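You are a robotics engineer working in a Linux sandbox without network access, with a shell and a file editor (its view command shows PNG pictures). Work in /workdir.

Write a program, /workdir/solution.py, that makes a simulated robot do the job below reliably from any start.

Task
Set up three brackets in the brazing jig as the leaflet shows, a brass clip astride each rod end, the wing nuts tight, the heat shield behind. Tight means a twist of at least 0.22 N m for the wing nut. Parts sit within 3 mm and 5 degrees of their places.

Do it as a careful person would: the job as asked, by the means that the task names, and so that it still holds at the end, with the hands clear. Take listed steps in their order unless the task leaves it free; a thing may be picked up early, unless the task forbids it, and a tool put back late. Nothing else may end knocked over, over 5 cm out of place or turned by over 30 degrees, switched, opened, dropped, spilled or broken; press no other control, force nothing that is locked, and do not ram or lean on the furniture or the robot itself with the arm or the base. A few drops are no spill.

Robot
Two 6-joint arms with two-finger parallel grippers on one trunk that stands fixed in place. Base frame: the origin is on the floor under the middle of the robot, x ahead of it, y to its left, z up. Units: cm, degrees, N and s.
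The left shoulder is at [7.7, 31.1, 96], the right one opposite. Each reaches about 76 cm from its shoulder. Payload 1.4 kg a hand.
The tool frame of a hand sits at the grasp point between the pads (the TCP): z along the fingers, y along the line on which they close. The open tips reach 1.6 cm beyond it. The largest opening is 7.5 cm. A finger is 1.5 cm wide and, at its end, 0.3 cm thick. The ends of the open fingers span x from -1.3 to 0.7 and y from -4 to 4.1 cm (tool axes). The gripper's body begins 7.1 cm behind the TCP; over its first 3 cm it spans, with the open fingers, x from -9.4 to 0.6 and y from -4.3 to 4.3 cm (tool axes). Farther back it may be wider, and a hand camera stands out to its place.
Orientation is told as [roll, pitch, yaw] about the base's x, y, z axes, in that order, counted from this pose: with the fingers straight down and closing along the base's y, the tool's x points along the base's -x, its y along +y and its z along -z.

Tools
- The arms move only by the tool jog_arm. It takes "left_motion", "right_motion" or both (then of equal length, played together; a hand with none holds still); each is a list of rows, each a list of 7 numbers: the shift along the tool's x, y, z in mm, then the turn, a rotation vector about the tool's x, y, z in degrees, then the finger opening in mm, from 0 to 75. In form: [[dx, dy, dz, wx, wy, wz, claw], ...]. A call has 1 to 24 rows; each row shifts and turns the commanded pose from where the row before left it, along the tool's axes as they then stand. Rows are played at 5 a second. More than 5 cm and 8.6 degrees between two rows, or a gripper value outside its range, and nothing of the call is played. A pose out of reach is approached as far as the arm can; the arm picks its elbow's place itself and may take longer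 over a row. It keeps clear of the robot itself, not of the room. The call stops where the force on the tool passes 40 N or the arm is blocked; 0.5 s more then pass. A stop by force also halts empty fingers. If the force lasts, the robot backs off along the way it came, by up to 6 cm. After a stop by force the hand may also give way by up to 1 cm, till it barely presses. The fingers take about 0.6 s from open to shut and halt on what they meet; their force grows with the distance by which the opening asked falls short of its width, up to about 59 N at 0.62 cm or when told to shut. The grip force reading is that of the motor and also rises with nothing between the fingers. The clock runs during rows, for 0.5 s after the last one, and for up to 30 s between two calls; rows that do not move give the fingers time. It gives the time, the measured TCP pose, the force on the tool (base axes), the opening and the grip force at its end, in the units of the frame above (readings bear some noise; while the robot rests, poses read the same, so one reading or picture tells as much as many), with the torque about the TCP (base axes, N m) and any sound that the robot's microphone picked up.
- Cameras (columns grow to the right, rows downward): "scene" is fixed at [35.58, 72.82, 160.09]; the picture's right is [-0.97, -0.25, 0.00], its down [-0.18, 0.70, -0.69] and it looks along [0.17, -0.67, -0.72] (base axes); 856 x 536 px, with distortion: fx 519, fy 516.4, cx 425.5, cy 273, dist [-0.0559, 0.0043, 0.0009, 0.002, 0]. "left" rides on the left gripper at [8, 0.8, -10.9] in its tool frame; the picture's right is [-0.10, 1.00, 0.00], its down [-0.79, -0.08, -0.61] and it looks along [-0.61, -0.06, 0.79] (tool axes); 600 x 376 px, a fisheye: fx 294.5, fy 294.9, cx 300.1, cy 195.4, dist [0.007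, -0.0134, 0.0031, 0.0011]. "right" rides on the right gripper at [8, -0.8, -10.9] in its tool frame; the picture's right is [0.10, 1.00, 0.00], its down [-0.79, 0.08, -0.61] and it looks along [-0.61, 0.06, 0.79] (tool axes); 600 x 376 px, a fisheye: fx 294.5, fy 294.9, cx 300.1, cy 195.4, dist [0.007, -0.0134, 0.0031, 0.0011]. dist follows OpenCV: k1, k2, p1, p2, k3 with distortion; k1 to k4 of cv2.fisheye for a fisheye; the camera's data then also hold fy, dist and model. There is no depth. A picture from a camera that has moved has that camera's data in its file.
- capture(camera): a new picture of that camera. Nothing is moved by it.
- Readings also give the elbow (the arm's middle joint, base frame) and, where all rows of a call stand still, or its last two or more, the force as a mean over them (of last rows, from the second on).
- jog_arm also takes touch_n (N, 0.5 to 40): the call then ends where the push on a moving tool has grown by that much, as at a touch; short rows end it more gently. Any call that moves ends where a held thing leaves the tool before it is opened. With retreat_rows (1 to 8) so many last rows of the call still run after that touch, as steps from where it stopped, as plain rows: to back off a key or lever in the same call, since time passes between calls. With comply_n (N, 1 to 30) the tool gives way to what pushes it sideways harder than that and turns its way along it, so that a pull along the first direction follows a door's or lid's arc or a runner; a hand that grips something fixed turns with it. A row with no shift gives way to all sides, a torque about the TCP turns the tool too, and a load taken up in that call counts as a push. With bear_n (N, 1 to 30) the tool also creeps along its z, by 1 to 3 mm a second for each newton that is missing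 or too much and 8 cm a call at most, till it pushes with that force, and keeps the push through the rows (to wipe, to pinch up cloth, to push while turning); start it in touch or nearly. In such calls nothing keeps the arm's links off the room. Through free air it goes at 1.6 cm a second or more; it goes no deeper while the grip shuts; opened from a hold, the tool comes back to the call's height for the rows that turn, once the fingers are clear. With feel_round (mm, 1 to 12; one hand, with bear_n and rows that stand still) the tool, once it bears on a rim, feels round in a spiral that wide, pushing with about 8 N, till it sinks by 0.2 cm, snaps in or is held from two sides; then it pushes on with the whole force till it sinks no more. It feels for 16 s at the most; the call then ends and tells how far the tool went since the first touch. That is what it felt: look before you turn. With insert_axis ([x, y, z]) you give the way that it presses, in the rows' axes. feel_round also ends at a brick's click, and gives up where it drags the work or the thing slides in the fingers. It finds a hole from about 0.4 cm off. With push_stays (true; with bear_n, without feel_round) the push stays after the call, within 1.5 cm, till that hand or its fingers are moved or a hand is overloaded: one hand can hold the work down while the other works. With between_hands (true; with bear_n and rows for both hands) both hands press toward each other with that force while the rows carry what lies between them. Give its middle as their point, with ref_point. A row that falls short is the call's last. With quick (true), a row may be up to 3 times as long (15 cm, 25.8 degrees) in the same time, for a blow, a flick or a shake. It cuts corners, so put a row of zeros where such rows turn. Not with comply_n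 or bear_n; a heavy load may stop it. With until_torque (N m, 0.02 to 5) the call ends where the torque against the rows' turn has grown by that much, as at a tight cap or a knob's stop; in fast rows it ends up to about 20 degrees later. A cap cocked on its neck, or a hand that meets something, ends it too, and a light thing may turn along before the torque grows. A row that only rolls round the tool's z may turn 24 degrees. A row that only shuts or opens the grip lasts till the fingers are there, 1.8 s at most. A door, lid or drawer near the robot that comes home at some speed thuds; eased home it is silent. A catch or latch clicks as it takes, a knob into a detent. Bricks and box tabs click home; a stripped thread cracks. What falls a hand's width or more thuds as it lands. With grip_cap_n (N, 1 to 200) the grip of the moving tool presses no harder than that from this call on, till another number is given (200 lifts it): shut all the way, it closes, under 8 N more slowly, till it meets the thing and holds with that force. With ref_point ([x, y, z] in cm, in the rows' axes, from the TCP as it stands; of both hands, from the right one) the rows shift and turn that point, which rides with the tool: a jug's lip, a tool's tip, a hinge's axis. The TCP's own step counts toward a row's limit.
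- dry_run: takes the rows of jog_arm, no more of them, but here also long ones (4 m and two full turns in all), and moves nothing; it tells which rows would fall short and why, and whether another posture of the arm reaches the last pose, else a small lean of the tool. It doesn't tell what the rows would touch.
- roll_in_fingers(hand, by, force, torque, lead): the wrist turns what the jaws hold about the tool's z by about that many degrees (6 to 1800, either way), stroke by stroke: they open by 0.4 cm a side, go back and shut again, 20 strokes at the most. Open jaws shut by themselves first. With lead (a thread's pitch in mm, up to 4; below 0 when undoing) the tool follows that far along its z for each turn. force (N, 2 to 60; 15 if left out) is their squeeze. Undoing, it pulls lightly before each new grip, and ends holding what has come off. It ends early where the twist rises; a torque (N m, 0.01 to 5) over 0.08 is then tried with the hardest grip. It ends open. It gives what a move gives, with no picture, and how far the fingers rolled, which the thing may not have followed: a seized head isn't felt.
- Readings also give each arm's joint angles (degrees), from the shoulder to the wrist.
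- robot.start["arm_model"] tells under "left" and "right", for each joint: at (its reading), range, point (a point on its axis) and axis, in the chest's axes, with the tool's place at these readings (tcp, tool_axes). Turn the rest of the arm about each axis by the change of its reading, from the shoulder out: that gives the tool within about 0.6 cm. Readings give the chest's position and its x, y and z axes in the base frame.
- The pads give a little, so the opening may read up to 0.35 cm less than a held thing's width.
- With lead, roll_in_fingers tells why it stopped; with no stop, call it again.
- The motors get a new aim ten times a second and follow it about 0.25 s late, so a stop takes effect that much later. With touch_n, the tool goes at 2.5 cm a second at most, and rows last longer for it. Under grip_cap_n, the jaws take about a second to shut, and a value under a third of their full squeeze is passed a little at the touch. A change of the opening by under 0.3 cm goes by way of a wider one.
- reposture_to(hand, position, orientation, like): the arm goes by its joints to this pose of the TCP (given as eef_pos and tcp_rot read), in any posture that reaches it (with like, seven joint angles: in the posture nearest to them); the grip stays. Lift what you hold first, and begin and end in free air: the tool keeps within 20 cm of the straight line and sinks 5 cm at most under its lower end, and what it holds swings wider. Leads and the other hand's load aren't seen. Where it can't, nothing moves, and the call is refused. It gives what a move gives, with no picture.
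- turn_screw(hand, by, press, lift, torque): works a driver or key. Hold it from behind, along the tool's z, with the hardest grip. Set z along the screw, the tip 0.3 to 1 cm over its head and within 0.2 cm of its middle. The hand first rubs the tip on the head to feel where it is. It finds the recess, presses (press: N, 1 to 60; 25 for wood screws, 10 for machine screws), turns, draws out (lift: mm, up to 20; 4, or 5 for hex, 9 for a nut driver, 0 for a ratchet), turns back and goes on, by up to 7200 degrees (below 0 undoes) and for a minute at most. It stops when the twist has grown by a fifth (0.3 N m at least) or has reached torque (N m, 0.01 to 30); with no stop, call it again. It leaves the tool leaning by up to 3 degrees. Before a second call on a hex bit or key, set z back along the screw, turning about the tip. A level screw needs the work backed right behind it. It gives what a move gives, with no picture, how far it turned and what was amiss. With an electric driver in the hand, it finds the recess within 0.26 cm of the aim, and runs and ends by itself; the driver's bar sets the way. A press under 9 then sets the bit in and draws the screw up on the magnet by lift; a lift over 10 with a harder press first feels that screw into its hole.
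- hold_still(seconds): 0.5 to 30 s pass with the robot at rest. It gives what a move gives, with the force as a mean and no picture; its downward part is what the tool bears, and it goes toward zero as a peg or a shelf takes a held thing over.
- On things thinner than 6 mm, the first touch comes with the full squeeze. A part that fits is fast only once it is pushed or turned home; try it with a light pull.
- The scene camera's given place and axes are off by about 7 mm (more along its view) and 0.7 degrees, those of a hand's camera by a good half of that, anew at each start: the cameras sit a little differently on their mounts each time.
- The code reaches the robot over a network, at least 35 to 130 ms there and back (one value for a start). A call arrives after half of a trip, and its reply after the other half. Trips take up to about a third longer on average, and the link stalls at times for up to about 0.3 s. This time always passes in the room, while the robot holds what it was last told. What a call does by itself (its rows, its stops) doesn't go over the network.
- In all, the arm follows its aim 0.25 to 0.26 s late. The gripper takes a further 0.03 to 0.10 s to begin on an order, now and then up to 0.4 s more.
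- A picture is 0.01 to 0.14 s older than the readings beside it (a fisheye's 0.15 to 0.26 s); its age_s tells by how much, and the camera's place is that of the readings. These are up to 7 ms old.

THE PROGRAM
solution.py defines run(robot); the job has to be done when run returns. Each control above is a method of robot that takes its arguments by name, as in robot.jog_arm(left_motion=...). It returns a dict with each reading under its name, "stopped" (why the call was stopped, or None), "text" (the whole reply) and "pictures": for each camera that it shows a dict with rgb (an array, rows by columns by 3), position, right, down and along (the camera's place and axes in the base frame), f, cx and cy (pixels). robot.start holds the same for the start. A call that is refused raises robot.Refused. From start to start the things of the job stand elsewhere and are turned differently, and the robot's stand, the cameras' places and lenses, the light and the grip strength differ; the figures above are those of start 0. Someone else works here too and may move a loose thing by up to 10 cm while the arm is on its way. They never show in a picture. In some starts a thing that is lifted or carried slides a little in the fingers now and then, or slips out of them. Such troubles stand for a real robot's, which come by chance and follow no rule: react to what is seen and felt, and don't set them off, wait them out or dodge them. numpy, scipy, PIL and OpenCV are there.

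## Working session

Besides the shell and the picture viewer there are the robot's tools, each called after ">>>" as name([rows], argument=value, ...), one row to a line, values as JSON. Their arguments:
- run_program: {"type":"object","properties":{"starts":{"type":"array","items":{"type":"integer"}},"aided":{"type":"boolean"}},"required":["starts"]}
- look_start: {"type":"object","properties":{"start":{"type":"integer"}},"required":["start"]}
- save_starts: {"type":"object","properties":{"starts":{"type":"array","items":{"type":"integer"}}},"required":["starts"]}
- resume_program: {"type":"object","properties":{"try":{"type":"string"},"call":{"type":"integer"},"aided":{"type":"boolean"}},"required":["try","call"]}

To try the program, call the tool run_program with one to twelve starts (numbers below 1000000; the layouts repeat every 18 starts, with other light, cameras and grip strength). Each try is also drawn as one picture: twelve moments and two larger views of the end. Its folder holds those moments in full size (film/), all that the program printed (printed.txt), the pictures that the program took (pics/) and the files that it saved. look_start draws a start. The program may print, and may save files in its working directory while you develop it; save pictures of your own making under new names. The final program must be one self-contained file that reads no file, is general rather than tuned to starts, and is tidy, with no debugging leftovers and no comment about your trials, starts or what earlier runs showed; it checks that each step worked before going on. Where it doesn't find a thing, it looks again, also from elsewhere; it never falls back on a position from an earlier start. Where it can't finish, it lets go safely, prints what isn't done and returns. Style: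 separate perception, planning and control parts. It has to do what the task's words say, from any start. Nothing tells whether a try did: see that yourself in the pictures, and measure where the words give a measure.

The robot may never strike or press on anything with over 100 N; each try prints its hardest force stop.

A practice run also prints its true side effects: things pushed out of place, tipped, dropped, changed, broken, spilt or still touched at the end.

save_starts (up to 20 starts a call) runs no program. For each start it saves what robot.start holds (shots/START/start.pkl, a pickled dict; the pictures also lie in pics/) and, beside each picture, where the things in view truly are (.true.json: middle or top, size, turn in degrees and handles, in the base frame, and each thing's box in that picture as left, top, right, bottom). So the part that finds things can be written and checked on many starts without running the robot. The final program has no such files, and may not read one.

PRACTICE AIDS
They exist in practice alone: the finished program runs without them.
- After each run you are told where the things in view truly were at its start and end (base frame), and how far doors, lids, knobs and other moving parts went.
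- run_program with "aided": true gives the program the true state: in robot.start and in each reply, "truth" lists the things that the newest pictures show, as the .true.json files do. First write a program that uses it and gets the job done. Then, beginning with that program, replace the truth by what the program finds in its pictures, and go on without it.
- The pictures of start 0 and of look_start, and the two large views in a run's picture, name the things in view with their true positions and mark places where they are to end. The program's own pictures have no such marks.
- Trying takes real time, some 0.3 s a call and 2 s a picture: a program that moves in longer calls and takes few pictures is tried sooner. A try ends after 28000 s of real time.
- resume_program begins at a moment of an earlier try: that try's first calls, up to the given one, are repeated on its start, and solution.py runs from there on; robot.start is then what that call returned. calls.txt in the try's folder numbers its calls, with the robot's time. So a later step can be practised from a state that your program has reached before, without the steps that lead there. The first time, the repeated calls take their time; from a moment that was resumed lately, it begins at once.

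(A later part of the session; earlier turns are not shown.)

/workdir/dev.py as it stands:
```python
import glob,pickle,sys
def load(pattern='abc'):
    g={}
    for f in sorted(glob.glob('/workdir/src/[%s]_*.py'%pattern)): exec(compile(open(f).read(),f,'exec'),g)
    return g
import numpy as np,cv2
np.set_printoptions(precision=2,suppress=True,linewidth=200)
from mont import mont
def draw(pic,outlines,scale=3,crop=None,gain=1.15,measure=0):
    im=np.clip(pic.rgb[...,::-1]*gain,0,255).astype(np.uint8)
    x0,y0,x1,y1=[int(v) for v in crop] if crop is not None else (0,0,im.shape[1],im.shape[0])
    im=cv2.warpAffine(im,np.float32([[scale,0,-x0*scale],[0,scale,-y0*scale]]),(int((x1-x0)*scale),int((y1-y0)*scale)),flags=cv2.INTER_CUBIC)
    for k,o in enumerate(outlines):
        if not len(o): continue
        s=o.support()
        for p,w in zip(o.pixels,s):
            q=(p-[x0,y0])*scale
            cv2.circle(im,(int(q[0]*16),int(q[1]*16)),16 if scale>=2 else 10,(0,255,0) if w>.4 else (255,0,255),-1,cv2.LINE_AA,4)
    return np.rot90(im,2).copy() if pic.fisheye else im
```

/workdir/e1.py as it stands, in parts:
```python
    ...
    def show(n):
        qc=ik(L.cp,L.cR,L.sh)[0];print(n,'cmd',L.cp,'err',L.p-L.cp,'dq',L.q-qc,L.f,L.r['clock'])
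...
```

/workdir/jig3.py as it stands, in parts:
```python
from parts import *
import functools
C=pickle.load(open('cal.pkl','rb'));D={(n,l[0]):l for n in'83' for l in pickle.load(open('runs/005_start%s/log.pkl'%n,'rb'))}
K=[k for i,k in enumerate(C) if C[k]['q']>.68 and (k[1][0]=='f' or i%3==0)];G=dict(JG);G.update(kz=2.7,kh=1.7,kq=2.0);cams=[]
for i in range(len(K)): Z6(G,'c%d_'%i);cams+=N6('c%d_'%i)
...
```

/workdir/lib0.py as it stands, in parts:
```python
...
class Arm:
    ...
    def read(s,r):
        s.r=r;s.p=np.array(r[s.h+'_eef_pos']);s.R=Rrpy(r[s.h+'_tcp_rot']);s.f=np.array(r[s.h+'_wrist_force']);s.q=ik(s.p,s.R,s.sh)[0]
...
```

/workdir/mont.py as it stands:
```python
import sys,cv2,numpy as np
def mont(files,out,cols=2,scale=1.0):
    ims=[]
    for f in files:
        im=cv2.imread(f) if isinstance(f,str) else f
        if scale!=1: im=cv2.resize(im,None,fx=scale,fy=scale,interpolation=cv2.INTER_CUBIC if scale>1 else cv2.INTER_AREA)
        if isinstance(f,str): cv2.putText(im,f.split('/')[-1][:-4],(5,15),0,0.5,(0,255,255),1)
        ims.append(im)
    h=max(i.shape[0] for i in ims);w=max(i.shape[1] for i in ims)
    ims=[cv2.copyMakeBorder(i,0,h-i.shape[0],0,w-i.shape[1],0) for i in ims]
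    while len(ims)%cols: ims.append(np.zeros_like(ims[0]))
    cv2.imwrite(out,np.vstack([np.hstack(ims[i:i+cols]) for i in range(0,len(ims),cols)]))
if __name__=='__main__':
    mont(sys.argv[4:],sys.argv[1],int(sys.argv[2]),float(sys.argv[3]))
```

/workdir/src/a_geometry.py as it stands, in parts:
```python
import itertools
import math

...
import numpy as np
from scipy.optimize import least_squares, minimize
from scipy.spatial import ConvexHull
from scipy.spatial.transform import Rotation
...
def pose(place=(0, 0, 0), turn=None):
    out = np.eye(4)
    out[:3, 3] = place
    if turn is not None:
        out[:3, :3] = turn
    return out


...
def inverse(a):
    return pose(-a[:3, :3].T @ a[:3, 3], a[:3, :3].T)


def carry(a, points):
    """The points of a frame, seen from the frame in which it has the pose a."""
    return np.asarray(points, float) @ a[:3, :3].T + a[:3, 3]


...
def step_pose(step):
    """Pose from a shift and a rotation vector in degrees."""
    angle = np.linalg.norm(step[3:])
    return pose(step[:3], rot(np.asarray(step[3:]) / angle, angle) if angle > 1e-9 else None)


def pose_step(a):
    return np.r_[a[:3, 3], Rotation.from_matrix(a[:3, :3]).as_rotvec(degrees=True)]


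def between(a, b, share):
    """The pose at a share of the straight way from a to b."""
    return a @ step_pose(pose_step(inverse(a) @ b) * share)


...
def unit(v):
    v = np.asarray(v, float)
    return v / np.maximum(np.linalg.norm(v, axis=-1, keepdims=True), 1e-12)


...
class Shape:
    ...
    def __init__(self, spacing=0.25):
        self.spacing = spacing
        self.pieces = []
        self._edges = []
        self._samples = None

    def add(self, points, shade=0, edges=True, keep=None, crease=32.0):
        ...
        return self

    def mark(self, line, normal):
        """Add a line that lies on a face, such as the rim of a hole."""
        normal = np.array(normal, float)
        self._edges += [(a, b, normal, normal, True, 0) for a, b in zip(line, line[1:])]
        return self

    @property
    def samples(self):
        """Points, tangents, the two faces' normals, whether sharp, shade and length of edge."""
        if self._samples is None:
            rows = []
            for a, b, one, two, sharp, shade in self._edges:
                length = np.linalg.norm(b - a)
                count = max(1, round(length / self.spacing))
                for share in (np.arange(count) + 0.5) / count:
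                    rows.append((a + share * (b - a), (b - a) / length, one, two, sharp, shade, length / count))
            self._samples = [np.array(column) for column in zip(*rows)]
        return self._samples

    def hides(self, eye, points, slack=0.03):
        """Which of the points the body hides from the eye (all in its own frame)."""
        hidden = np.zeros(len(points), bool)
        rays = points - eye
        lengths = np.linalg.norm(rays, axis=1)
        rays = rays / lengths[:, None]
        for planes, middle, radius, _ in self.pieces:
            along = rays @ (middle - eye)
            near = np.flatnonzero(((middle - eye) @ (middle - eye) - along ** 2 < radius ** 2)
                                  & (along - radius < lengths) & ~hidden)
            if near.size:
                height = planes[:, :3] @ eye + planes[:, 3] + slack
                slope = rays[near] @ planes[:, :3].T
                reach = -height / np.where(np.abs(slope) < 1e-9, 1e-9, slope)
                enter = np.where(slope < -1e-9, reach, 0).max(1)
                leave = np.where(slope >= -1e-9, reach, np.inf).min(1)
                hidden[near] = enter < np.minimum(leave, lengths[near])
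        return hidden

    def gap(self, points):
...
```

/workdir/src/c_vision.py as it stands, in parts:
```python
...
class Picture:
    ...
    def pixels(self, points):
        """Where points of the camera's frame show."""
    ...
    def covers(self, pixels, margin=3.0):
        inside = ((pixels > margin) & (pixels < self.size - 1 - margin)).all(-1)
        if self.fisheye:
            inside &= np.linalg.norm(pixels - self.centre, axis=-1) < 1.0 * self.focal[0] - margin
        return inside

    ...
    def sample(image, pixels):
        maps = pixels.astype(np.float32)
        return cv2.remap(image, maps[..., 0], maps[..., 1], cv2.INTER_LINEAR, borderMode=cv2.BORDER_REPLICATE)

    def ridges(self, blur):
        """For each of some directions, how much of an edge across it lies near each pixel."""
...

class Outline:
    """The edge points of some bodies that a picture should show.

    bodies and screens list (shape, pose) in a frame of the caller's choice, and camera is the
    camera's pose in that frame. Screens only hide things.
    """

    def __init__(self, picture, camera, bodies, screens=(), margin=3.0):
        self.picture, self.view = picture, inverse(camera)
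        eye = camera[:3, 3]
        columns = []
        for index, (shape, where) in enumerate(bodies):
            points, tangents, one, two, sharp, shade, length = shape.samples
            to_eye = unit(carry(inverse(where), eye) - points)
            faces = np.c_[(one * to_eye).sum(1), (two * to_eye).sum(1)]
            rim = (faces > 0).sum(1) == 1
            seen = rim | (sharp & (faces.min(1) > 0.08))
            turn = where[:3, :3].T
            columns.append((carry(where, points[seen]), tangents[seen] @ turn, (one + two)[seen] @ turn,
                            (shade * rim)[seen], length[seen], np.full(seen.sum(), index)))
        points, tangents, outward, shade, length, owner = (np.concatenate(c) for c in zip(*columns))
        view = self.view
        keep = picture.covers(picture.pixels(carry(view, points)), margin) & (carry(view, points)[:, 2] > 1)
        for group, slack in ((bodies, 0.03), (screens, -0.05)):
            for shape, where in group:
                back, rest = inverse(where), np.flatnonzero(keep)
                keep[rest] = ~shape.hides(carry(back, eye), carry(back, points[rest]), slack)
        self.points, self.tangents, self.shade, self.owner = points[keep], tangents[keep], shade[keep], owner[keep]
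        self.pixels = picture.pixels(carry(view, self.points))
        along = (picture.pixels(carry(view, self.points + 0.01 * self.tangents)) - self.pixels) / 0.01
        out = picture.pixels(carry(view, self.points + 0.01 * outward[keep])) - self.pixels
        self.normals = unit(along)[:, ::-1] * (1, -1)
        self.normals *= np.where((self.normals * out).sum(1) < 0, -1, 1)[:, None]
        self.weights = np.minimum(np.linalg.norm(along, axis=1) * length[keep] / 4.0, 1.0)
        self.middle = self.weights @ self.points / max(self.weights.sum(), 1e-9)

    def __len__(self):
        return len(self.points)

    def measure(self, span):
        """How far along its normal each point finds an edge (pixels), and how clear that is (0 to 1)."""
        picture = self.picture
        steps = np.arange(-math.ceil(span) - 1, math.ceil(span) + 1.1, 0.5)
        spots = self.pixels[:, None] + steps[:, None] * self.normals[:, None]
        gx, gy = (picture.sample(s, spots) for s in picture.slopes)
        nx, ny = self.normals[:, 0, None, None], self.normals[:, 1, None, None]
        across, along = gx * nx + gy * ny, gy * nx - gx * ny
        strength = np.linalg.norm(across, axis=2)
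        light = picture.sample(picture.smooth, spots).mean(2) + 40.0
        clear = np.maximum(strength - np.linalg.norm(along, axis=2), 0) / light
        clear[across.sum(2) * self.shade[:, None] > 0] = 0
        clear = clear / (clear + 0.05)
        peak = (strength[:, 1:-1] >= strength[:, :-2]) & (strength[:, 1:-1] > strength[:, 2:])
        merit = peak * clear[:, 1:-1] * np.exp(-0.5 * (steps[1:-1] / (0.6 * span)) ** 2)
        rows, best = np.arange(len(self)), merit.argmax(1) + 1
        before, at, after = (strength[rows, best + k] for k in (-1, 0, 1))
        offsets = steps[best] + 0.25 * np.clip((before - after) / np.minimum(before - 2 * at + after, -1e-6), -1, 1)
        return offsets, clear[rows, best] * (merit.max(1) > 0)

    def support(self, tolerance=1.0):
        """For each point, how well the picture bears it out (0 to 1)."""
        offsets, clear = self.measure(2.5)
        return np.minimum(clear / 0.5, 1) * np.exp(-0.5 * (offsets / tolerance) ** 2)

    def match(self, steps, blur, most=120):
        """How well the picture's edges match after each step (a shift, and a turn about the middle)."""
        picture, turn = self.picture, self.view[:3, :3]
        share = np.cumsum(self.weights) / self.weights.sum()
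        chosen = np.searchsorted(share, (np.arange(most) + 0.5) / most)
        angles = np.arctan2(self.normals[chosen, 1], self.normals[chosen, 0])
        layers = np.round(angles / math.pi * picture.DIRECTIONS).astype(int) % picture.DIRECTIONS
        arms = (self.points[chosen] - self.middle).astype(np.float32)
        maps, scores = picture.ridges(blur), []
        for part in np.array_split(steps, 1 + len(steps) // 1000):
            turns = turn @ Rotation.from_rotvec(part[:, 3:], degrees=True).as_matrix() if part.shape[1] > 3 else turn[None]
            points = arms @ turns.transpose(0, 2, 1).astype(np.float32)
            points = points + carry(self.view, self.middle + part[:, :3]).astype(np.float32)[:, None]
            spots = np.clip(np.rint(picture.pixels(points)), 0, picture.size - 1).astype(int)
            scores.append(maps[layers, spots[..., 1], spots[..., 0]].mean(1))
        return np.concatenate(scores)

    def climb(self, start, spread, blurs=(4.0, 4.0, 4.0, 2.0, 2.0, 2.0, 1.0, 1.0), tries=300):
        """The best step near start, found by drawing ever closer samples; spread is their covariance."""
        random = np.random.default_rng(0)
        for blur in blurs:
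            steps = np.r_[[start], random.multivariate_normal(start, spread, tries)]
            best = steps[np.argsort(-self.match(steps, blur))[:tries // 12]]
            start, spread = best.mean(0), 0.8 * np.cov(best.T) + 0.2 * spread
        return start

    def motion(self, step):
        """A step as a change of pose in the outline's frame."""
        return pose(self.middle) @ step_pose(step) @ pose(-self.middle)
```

View /workdir/v/a.png

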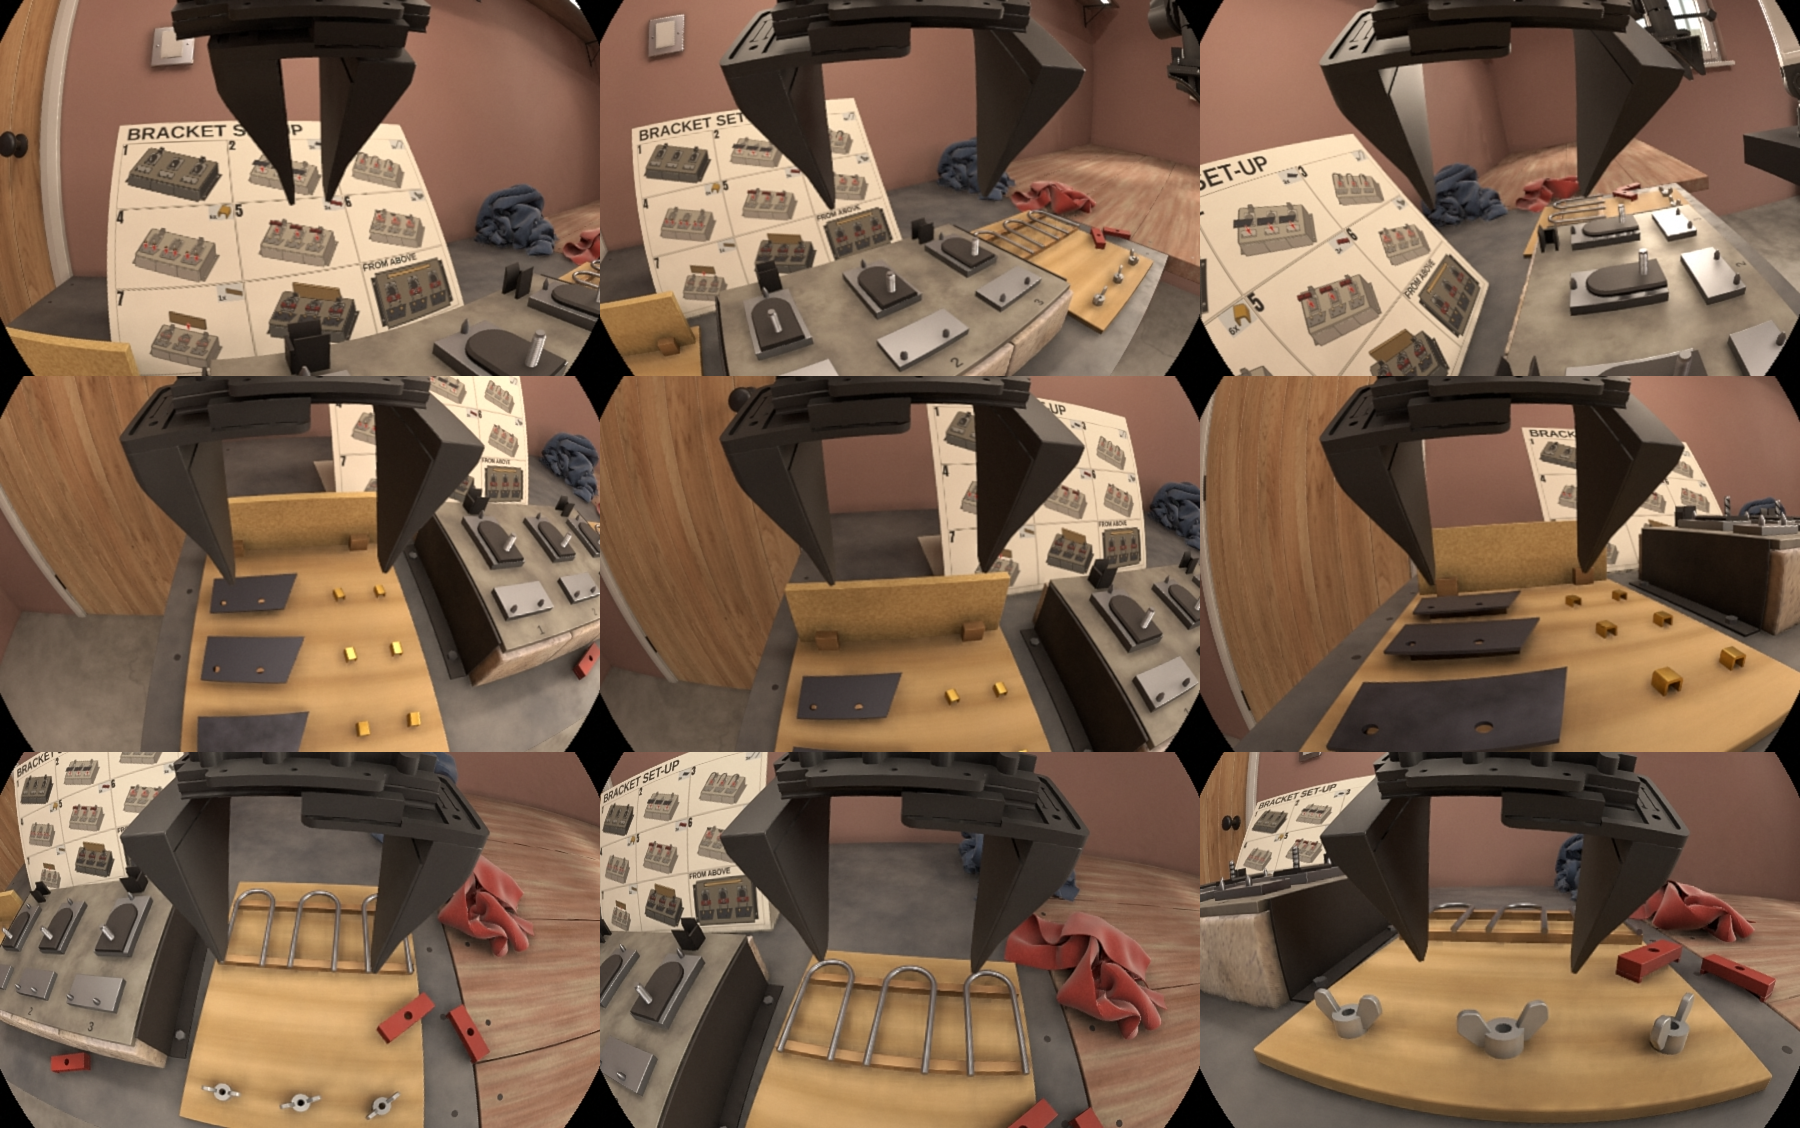

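View /workdir/v/leaf0.png

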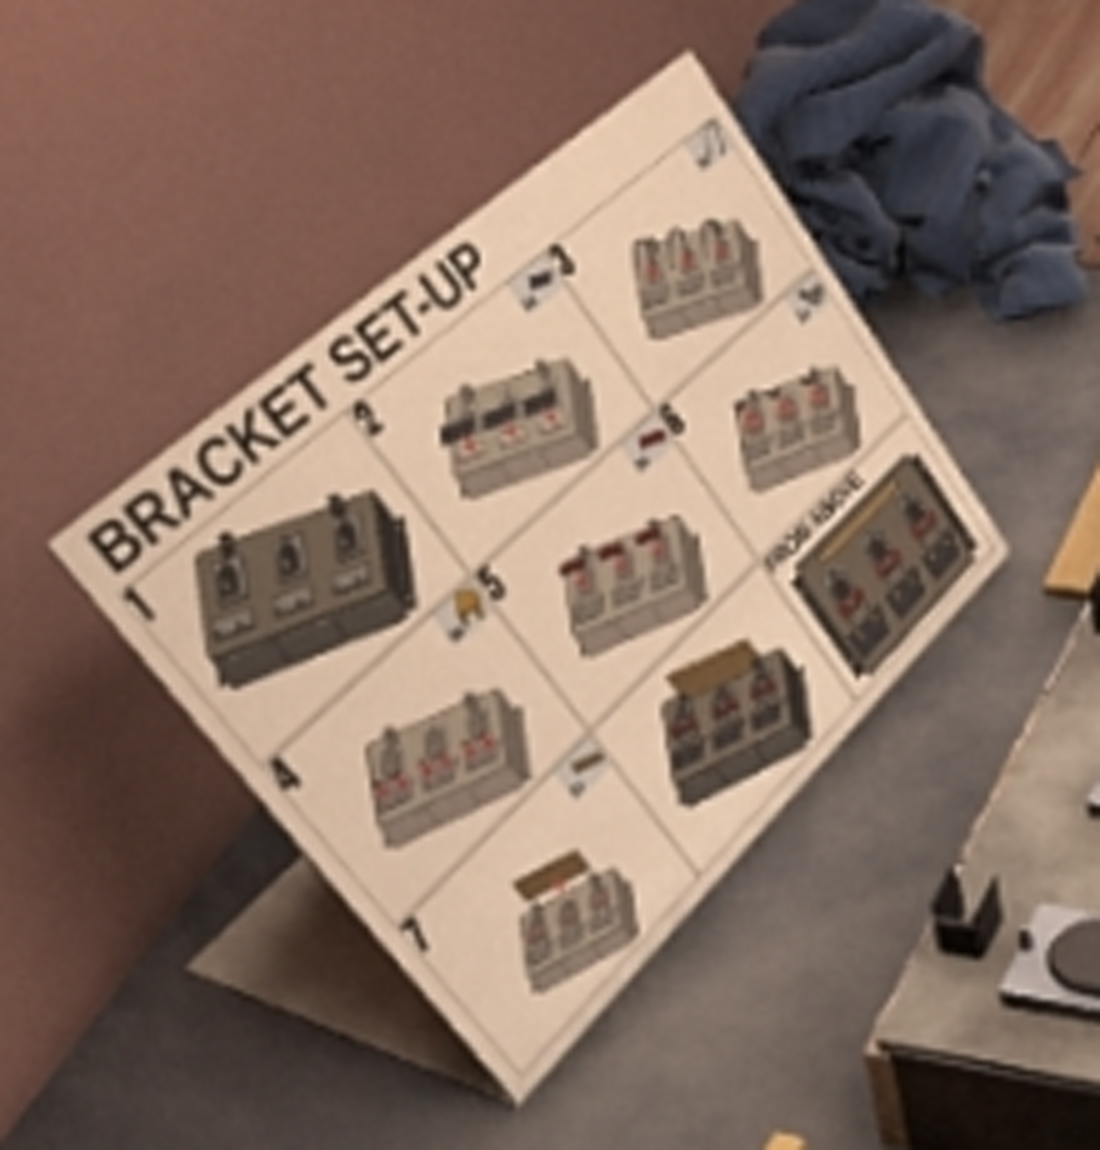

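```bash
cd /workdir && git init -q 2>/dev/null; python3 - <<'E'
import re
p='src/a_geometry.py';s=open(p).read()
s=s.replace("from scipy.optimize import least_squares, minimize\n","from scipy.optimize import linprog\n")
s=s.replace('''def between(a, b, share):''','''def adjoint(a):
    """Takes a small step in the axes of a pose to the same motion in the axes of the outer frame."""
    out = np.zeros((6, 6))
    out[:3, :3] = out[3:, 3:] = a[:3, :3]
    out[:3, 3:] = np.radians(np.cross(a[:3, 3], a[:3, :3].T).T)
    return out


def between(a, b, share):''')
s=s.replace('''    def hides(self, eye, points, slack=0.03):
        """Which of the points the body hides from the eye (all in its own frame)."""
        hidden = np.zeros(len(points), bool)
        rays = points - eye
        lengths = np.linalg.norm(rays, axis=1)
        rays = rays / lengths[:, None]
        for planes, middle, radius, _ in self.pieces:
            along = rays @ (middle - eye)
            near = np.flatnonzero(((middle - eye) @ (middle - eye) - along ** 2 < radius ** 2)
                                  & (along - radius < lengths) & ~hidden)
            if near.size:
                height = planes[:, :3] @ eye + planes[:, 3] + slack
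                slope = rays[near] @ planes[:, :3].T
                reach = -height / np.where(np.abs(slope) < 1e-9, 1e-9, slope)
                enter = np.where(slope < -1e-9, reach, 0).max(1)
                leave = np.where(slope >= -1e-9, reach, np.inf).min(1)
                hidden[near] = enter < np.minimum(leave, lengths[near])
        return hidden
''','''    @functools.cached_property
    def corners(self):
        return np.concatenate([piece[3] for piece in self.pieces])

    @functools.cached_property
    def middle(self):
        return (self.corners.min(0) + self.corners.max(0)) / 2

    @functools.cached_property
    def radius(self):
        return np.linalg.norm(self.corners - self.middle, axis=1).max()

    @functools.cached_property
    def balls(self):
        """The middles and radii of the pieces."""
        return np.array([piece[1] for piece in self.pieces]), np.array([piece[2] for piece in self.pieces])

    def hides(self, eye, points, slack=0.03):
        """Which of the points the body hides from the eye (all in its own frame)."""
        hidden = np.zeros(len(points), bool)
        lengths = np.linalg.norm(points - eye, axis=1)
        rays = (points - eye) / lengths[:, None]
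        middles, radii = self.balls
        along = rays @ (middles - eye).T
        close = (((middles - eye) ** 2).sum(1) - along ** 2 < radii ** 2) & (along - radii < lengths[:, None])
        for index in np.flatnonzero(close.any(0)):
            planes, near = self.pieces[index][0], np.flatnonzero(close[:, index] & ~hidden)
            height = planes[:, :3] @ eye + planes[:, 3] + slack
            slope = rays[near] @ planes[:, :3].T
            reach = -height / np.where(np.abs(slope) < 1e-9, 1e-9, slope)
            enter = np.where(slope < -1e-9, reach, 0).max(1)
            leave = np.where(slope >= -1e-9, reach, np.inf).min(1)
            hidden[near] = enter < np.minimum(leave, lengths[near])
        return hidden
''')
s=s.replace('''    @property
    def samples(self):
        """Points, tangents, the two faces' normals, whether sharp, shade and length of edge."""
        if self._samples is None:
            rows = []
            for a, b, one, two, sharp, shade in self._edges:
                length = np.linalg.norm(b - a)
                count = max(1, round(length / self.spacing))
                for share in (np.arange(count) + 0.5) / count:
                    rows.append((a + share * (b - a), (b - a) / length, one, two, sharp, shade, length / count))
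            self._samples = [np.array(column) for column in zip(*rows)]
        return self._samples
''','''    @functools.cached_property
    def samples(self):
        """Points, tangents, the two faces' normals, whether sharp, shade and length of edge."""
        rows = []
        for a, b, one, two, sharp, shade in self._edges:
            length = np.linalg.norm(b - a)
            count = max(1, round(length / self.spacing))
            for share in (np.arange(count) + 0.5) / count:
                rows.append((a + share * (b - a), (b - a) / length, one, two, sharp, shade, length / count))
        return [np.array(column) for column in zip(*rows)]
''').replace("        self._samples = None\n","").replace("import itertools\n","import functools\nimport itertools\n")
open(p,'w').write(s)

p='src/c_vision.py';s=open(p).read()
s=s[:s.index("class Outline:")]+'''class Outline:
    """The edge points of some bodies that a picture should show.

    bodies and screens list (shape, pose) in a frame of the caller's choice, and camera is the
    camera's pose in that frame. Screens only hide things. A step is a shift of the bodies and a
    turn about the middle of the points.
    """

    def __init__(self, picture, camera, bodies, screens=()):
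        self.picture, self.view = picture, inverse(camera)
        eye = camera[:3, 3]
        columns = []
        for shape, where in bodies:
            points, tangents, one, two, sharp, shade, length = shape.samples
            to_eye = unit(carry(inverse(where), eye) - points)
            faces = np.c_[(one * to_eye).sum(1), (two * to_eye).sum(1)]
            rim = (faces > 0).sum(1) == 1
            seen = rim | (sharp & (faces.min(1) > 0.08))
            turn = where[:3, :3].T
            columns.append((carry(where, points[seen]), tangents[seen] @ turn, (one + two)[seen] @ turn,
                            (shade * rim)[seen], length[seen]))
        columns = [np.concatenate(column) for column in zip(*columns)]
        ahead = carry(self.view, columns[0])
        keep = np.flatnonzero(picture.covers(picture.pixels(ahead)) & (ahead[:, 2] > 1))
        for group, slack in ((screens, -0.05), (bodies, 0.03)):
            for shape, where in group:
                back = inverse(where)
                keep = keep[~shape.hides(carry(back, eye), carry(back, columns[0][keep]), slack)]
        self.points, self.tangents, self.outward, self.shade, self.lengths = (column[keep] for column in columns)
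        self.middle = self.points.mean(0) if len(keep) else np.zeros(3)
        self.place(np.zeros(6))

    def motion(self, step):
        """A step as a change of pose."""
        return pose(self.middle) @ step_pose(step) @ pose(-self.middle)

    def place(self, step):
        """Find the points' pixels and normals after a step, and how a further step moves them."""
        view = self.view @ self.motion(step)
        ahead = carry(view, self.points)
        self.pixels = self.picture.pixels(ahead)
        slopes = (self.picture.pixels(ahead[:, None] + 0.01 * view[:3, :3].T) - self.pixels[:, None]) / 0.01
        along, out = (np.einsum("nk,nkp->np", vectors, slopes) for vectors in (self.tangents, self.outward))
        self.normals = unit(along)[:, ::-1] * (1, -1)
        self.normals *= np.where((self.normals * out).sum(1) < 0, -1, 1)[:, None]
        self.weights = np.minimum(np.linalg.norm(along, axis=1) * self.lengths / 4.0, 1.0)
        self.size = self.weights.sum()
        pull = np.einsum("nkp,np->nk", slopes, self.normals)
        self.rows = np.c_[pull, np.radians(np.cross(self.points - self.middle, pull))]

    def measure(self, span):
        """How far along its normal each point finds an edge (pixels), and how clear that is (0 to 1)."""
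        picture = self.picture
        steps = np.arange(-math.ceil(span) - 1, math.ceil(span) + 1.1, 0.5)
        spots = self.pixels[:, None] + steps[:, None] * self.normals[:, None]
        gx, gy = (picture.sample(s, spots) for s in picture.slopes)
        nx, ny = self.normals[:, 0, None, None], self.normals[:, 1, None, None]
        across, along = gx * nx + gy * ny, gy * nx - gx * ny
        strength = np.linalg.norm(across, axis=2)
        light = picture.sample(picture.smooth, spots).mean(2) + 40.0
        clear = np.maximum(strength - np.linalg.norm(along, axis=2), 0) / light
        clear[across.sum(2) * self.shade[:, None] > 0] = 0
        clear = clear / (clear + 0.05)
        peak = (strength[:, 1:-1] >= strength[:, :-2]) & (strength[:, 1:-1] > strength[:, 2:])
        merit = peak * clear[:, 1:-1] * np.exp(-0.5 * (steps[1:-1] / (0.6 * span)) ** 2)
        rows, best = np.arange(len(spots)), merit.argmax(1) + 1
        before, at, after = (strength[rows, best + k] for k in (-1, 0, 1))
        offsets = steps[best] + 0.25 * np.clip((before - after) / np.minimum(before - 2 * at + after, -1e-6), -1, 1)
        return offsets, clear[rows, best] * (merit.max(1) > 0)

    def support(self):
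        """For each point, how well the picture bears it out (0 to 1)."""
        offsets, clear = self.measure(2.5)
        return np.minimum(clear / 0.5, 1) * np.exp(-0.5 * offsets ** 2)

    def match(self, steps, blur, most=100):
        """How well the picture's edges match after each of many steps, or of many plain shifts."""
        picture, turn = self.picture, self.view[:3, :3]
        chosen = np.searchsorted(np.cumsum(self.weights) / self.size, (np.arange(most) + 0.5) / most)
        angles = np.arctan2(self.normals[chosen, 1], self.normals[chosen, 0])
        layers = np.round(angles / math.pi * picture.DIRECTIONS).astype(int) % picture.DIRECTIONS
        arms = (self.points[chosen] - self.middle).astype(np.float32)
        maps, scores = picture.ridges(blur), []
        for part in np.array_split(steps, 1 + len(steps) // 1000):
            turns = turn @ Rotation.from_rotvec(part[:, 3:], degrees=True).as_matrix() if part.shape[1] > 3 else turn[None]
            points = arms @ turns.transpose(0, 2, 1).astype(np.float32)
            points = points + carry(self.view, self.middle + part[:, :3]).astype(np.float32)[:, None]
            spots = np.clip(np.rint(picture.pixels(points)), 0, picture.size - 1).astype(int)
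            scores.append(maps[layers, spots[..., 1], spots[..., 0]].mean(1))
        return np.concatenate(scores)

    def guesses(self, spread, count):
        """Some distinct steps that match well, given the covariance of the step."""
        moves = np.sqrt(self.weights / self.size)[:, None] * self.rows
        metric = moves.T @ moves
        doubt = math.sqrt(np.trace(metric @ spread))
        if doubt < 1.0:
            return []
        blurs = (4.0, 4.0, 2.0, 2.0, 1.0) if doubt > 6 and self.size > 40 else (2.0, 2.0, 1.0, 1.0)
        random = np.random.default_rng(0)
        normal = random.normal(size=(int(np.clip(60 * doubt ** 2, 300, 5000)), 6))
        steps = 1.3 * normal @ np.linalg.cholesky(spread + 1e-9 * np.eye(6)).T
        scores = self.match(steps, blurs[0], 60) - 0.001 * (normal ** 2).sum(1)
        # What is still in doubt once the outline is placed to within a few pixels.
        rest = spread - spread @ np.linalg.solve(metric @ spread + (2 * blurs[0]) ** 2 * np.eye(6), metric @ spread)
        found = []
        for _ in range(count if doubt > 3 else 1):
            step, cloud = steps[scores.argmax()], (rest + rest.T) / 2
            scores[np.einsum("ni,ij,nj->n", steps - step, metric, steps - step) < (2 * blurs[0]) ** 2] = -np.inf
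            for blur in blurs:
                tries = np.r_[[step], random.multivariate_normal(step, cloud, 200)]
                best = tries[np.argsort(-self.match(tries, blur, 80))[:16]]
                step, cloud = best.mean(0), 0.8 * np.cov(best.T) + 0.2 * cloud
            found.append(step)
        return found


class Fit:
    """Where a picture shows some bodies that were expected, within a covariance, at their given poses.

    motion takes them from there to where they are seen. information and pull tell, for steps
    about the anchor, how firmly the picture holds them there and which way it still draws them.
    """

    EDGE_NOISE = 0.6
    MODEL_NOISE = 0.02

    def __init__(self, picture, camera, bodies, screens, spread, motion):
        back = inverse(motion)
        self.outline = outline = Outline(picture, back @ camera, bodies, [(s, back @ w) for s, w in screens])
        self.support = self.merit = 0.0
        if outline.size < 4:
            return
        self.anchor = pose(outline.middle)
        to_anchor = adjoint(inverse(self.anchor))
        spread = to_anchor @ spread @ to_anchor.T
        expected, step = pose_step(inverse(self.anchor) @ back @ self.anchor), np.zeros(6)
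        for span in (4.0, 3.0, 3.0, 2.0, 2.0):
            offsets, clear = outline.measure(span)
            weights = outline.weights * clear / (1 + (offsets / (0.3 * span)) ** 2) ** 2 / self.EDGE_NOISE ** 2
            held = outline.rows.T @ (outline.rows * weights[:, None])
            pull = outline.rows.T @ (weights * offsets) + held @ step
            strain = np.linalg.solve(np.eye(6) + held @ spread, pull - held @ expected)
            step = expected + spread @ strain
            outline.place(step)
        extent = math.sqrt(((outline.points - outline.middle) ** 2).sum(1).mean())
        floor = np.repeat((self.MODEL_NOISE, math.degrees(self.MODEL_NOISE / extent)), 3) ** 2
        soften = np.linalg.inv(np.eye(6) + held * floor)
        self.motion = motion @ outline.motion(step)
        self.information, self.pull = soften @ held, soften @ (pull - held @ step)
        self.surprise = float(strain @ spread @ strain)
        self.support = float(outline.support() @ outline.weights / outline.size)
        self.merit = self.support - 0.004 * self.surprise


def best_fit(picture, camera, bodies, screens, spread, guesses=3):
    """The best Fit from the expected pose and from some guesses; None if too little is in view."""
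    outline = Outline(picture, camera, bodies, screens)
    if outline.size < 6:
        return None
    to_middle = adjoint(pose(-outline.middle))
    steps = [np.zeros(6)] + outline.guesses(to_middle @ spread @ to_middle.T, guesses)
    fits = [Fit(picture, camera, bodies, screens, spread, outline.motion(step)) for step in steps]
    return max(fits, key=lambda fit: fit.merit)
'''
open(p,'w').write(s)
E
python3 -c "
import pickle,numpy as np
from dev import *
g=load('abc')
L=pickle.load(open('runs/005_start8/log.pkl','rb'))
for l in L[::9]:
    T=g['pose'](l[3],l[4]);pic=g['Picture'](l[2]);M=g['inverse'](T)@pic.told
    q=g['solve_joints'](T,g['SHOULDERS'][l[1]])[0]
    print(l[0],M[:3].ravel(),q,l[9])
print([t for t in L[24][5]])
import json
for s in range(18):
    d=json.load(open(f'shots/{s}/pics/000_scene.true.json'))['things'] if 0 else json.load(open(glob.glob(f'shots/{s}/pics/*scene*.true.json')[0]))['things']
    print(s,[(t['centre'],t['yaw'],t['tilt']) for t in d if 'strap' in t['name']])
print(pickle.load(open('jigs.pkl','rb')))
"
```

```text
fingleft75 [ -0.1   -0.79  -0.61   7.99   1.    -0.08  -0.06   0.75  -0.    -0.61   0.79 -10.99] [-27.36  39.42  73.91  23.67  11.93 -11.89] [27.4, 39.4, 0.0, 73.8, 23.7, 101.9, 11.9]
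calleft4 [ -0.1   -0.79  -0.61   8.02   1.    -0.08  -0.06   0.78  -0.    -0.61   0.79 -10.97] [-48.16  50.08  52.61  59.44  27.   -54.46] [48.1, 50.2, 0.0, 52.5, 59.5, 117.0, 54.4]
calleft13 [ -0.1   -0.79  -0.61   8.04   1.    -0.08  -0.06   0.78  -0.    -0.61   0.79 -10.97] [-44.48  43.41  57.49  62.69  27.75 -58.8 ] [44.5, 43.4, 0.0, 57.6, 62.6, 117.8, 58.8]
lb3 [ -0.1   -0.79  -0.61   8.01   1.    -0.08  -0.06   0.76  -0.    -0.61   0.79 -10.95] [  2.3   13.9  143.8  -16.86  -1.86   2.41] [-2.3, 13.9, 0.0, 143.9, -17.0, 88.2, -2.4]
calright0 [  0.1   -0.79  -0.61   7.98   1.     0.08   0.06  -0.84  -0.    -0.61   0.79 -11.03] [ 27.79  37.51  60.71  68.52   9.77 -38.46] [27.8, 37.5, 0.0, 60.7, 68.5, 80.2, -38.4]
calright9 [  0.1   -0.79  -0.61   7.92   1.     0.08   0.06  -0.75  -0.    -0.61   0.79 -11.02] [ 27.03  35.24  60.35  73.91 -10.06  45.24] [27.0, 35.3, 0.0, 60.3, 74.0, 100.0, 45.3]
rb2 [  0.1   -0.79  -0.61   7.94   1.     0.08   0.06  -0.79  -0.    -0.61   0.79 -10.97] [-16.62  13.73 143.88 -15.65   9.8  -12.39] [-16.6, 13.7, 0.0, 143.9, -15.6, 80.2, -12.4]
[{'name': 'sheet offcut', 'centre': [36.5, 33.6, 75.9], 'size': [9.8, 4.8, 0.2], 'yaw': -88.0, 'tilt': 0, 'foot_top_z': [75.8, 76.0]}, {'name': 'bent rod', 'centre': [57.3, -30.9, 76.2], 'size': [5.4, 11.7, 0.6], 'yaw': -93.0, 'tilt': 0, 'foot_top_z': [75.9, 76.5]}, {'name': 'clamp strap', 'centre': [45.3, -48.4, 75.6], 'size': [6.4, 2.0, 1.4], 'yaw': 123.0, 'tilt': 0, 'foot_top_z': [74.9, 76.3]}, {'name': 'brass clip', 'centre': [37.1, 24.3, 75.3], 'size': [1.0, 1.2, 0.8], 'yaw': -90.0, 'tilt': 0, 'foot_top_z': [74.9, 75.7]}, {'name': 'brass clip', 'centre': [37.1, 19.5, 75.3], 'size': [1.0, 1.2, 0.8], 'yaw': -97.0, 'tilt': 0, 'foot_top_z': [74.9, 75.7]}, {'name': 'sheet offcut', 'centre': [44.5, 33.6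, 75.9], 'size': [9.8, 4.8, 0.2], 'yaw': -93.0, 'tilt': 0, 'foot_top_z': [75.8, 76.0]}, {'name': 'bent rod', 'centre': [56.7, -39.1, 76.2], 'size': [5.4, 11.7, 0.6], 'yaw': -96.0, 'tilt': 0, 'foot_top_z': [75.9, 76.5]}, {'name': 'clamp strap', 'centre': [36.8, -8.6, 74.7], 'size': [6.4, 2.0, 1.4], 'yaw': -72.0, 'tilt': 0, 'foot_top_z': [74.0, 75.4]}, {'name': 'brass clip', 'centre': [44.6, 24.3, 75.3], 'size': [1.0, 1.2, 0.8], 'yaw': -83.0, 'tilt': 0, 'foot_top_z': [74.9, 75.7]}, {'name': 'brass clip', 'centre': [44.6, 19.5, 75.3], 'size': [1.0, 1.2, 0.8], 'yaw': -90.0, 'tilt': 0, 'foot_top_z': [74.9, 75.7]}, {'name': 'sheet offcut', 'centre': [52.5, 33.7, 75.9], 'size': [9.8, 4.8, 0.2], 'yaw': -89.0, 'tilt': 0, 'foot_top_z': [75.8, 76.0]}, {'name': 'bent rod', 'centre': [56.2, -47.3, 76.2], 'size': [5.4, 11.7, 0.6], 'yaw': -92.0, 'tilt': 0, 'foot_top_z': [75.9, 76.5]}, {'name': 'clamp strap', 'centre': [43.1, -55.8, 74.7], 'size': [6.4, 2.0, 1.4], 'yaw': -158.0, 'tilt': 0, 'foot_top_z': [74.0, 75.4]}, {'name': 'brass clip', 'centre': [52.1, 24.4, 75.3], 'size': [1.0, 1.2, 0.8], 'yaw': -76.0, 'tilt': 0, 'foot_top_z': [74.9, 75.7]}, {'name': 'brass clip', 'centre': [52.1, 19.6, 75.3], 'size': [1.0, 1.2, 0.8], 'yaw': -83.0, 'tilt': 0, 'foot_top_z': [74.9, 75.7]}, {'name': 'heat shield', 'centre': [61.0, 28.6, 78.7], 'size': [23.0, 1.2, 7.6], 'yaw': -90.0, 'tilt': 0, 'foot_top_z': [74.9, 82.5]}]
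0 [([57.2, -31.9, 75.6], -80.0, 0), ([58.0, -44.6, 75.6], 112.0, 0), ([48.6, -53.5, 74.7], 149.0, 0)]
1 [([39.7, -1.5, 74.7], -59.0, 0), ([41.2, -44.0, 74.7], 161.0, 0), ([56.2, -45.7, 74.7], 96.0, 0)]
2 [([26.7, -35.3, 75.1], -91.0, 29), ([30.2, -52.8, 74.7], -33.0, 0), ([64.5, -31.9, 74.7], -54.0, 0)]
3 [([51.0, -56.6, 74.7], 161.0, 0), ([67.9, -18.8, 74.7], -6.0, 0), ([43.8, -50.2, 75.3], 90.0, 7)]
4 [([70.7, -25.9, 74.7], 86.0, 0), ([50.1, -42.8, 75.6], -4.0, 0), ([50.6, -47.7, 75.6], 157.0, 0)]
5 [([46.2, -55.5, 74.7], 110.0, 0), ([59.2, -56.5, 74.7], 0.0, 0), ([54.2, -37.1, 75.6], 119.0, 0)]
6 [([48.2, -20.1, 75.6], 99.0, 0), ([39.7, -17.0, 75.1], 98.0, 33), ([49.4, -44.8, 74.7], -73.0, 0)]
7 [([70.5, -21.2, 74.7], 172.0, 0), ([43.9, -55.5, 74.7], -134.0, 0), ([51.5, -43.2, 75.6], -127.0, 0)]
8 [([45.3, -48.4, 75.6], 123.0, 0), ([36.8, -8.6, 74.7], -72.0, 0), ([43.1, -55.8, 74.7], -158.0, 0)]
9 [([36.7, -54.9, 74.7], -25.0, 0), ([44.4, -35.4, 75.6], -88.0, 0), ([67.4, -32.2, 75.0], -93.0, 90)]
10 [([43.0, -19.1, 74.7], 42.0, 0), ([48.3, -53.2, 75.2], 38.0, 10), ([56.8, -42.9, 75.6], 128.0, 0)]
11 [([54.0, -29.1, 75.6], -121.0, 0), ([41.8, -48.9, 74.7], 22.0, 0), ([53.3, -50.6, 74.7], 158.0, 0)]
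12 [([40.7, -13.5, 74.7], -73.0, 0), ([49.9, -49.1, 74.7], 157.0, 0), ([39.2, -32.0, 75.1], -91.0, 30)]
13 [([71.3, -11.7, 74.7], 57.0, 0), ([50.9, -43.7, 75.2], -80.0, 8), ([36.8, -40.9, 74.7], 100.0, 0)]
14 [([44.1, -14.0, 74.7], -138.0, 0), ([46.2, -22.4, 74.7], 105.0, 0), ([52.0, -34.1, 75.6], -159.0, 0)]
15 [([48.2, -57.6, 74.7], -6.0, 0), ([54.0, -50.7, 75.6], 139.0, 0), ([45.5, -24.9, 74.7], -151.0, 0)]
16 [([44.2, -8.7, 74.7], -77.0, 0), ([78.6, -12.9, 74.7], -27.0, 0), ([46.2, -54.6, 74.7], -49.0, 0)]
17 [([41.3, -9.1, 74.7], -8.0, 0), ([50.8, -11.5, 75.5], 155.0, 2), ([50.7, -36.9, 75.2], 64.0, 9)]
{0: array([61.3 , -3.15, 81.2 ]), 1: array([55.7 ,  3.15, 81.2 ]), 2: array([46.6, -4.2, 81.2]), 3: array([50.1, -4.9, 81.2]), 4: array([ 55.35, -10.5 ,  81.2 ]), 5: array([58.85, -4.55, 81.2 ]), 6: array([53.6, -9.8, 81.2]), 7: array([56.4 , -4.55, 81.2 ]), 8: array([50.1, -4.9, 81.2]), 9: array([50.45, -6.65, 81.2 ]), 10: array([59.9 , -5.95, 81.2 ]), 11: array([55.7 , -0.35, 81.2 ]), 12: array([56.4, -1.4, 81.2]), 13: array([53.25,  5.6 , 81.2 ]), 14: array([61.65, -7.  , 81.2 ]), 15: array([ 60.6, -11.9,  81.2]), 16: array([60.25, -4.55, 81.2 ]), 17: array([56.75, 10.15, 81.2 ])}
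```

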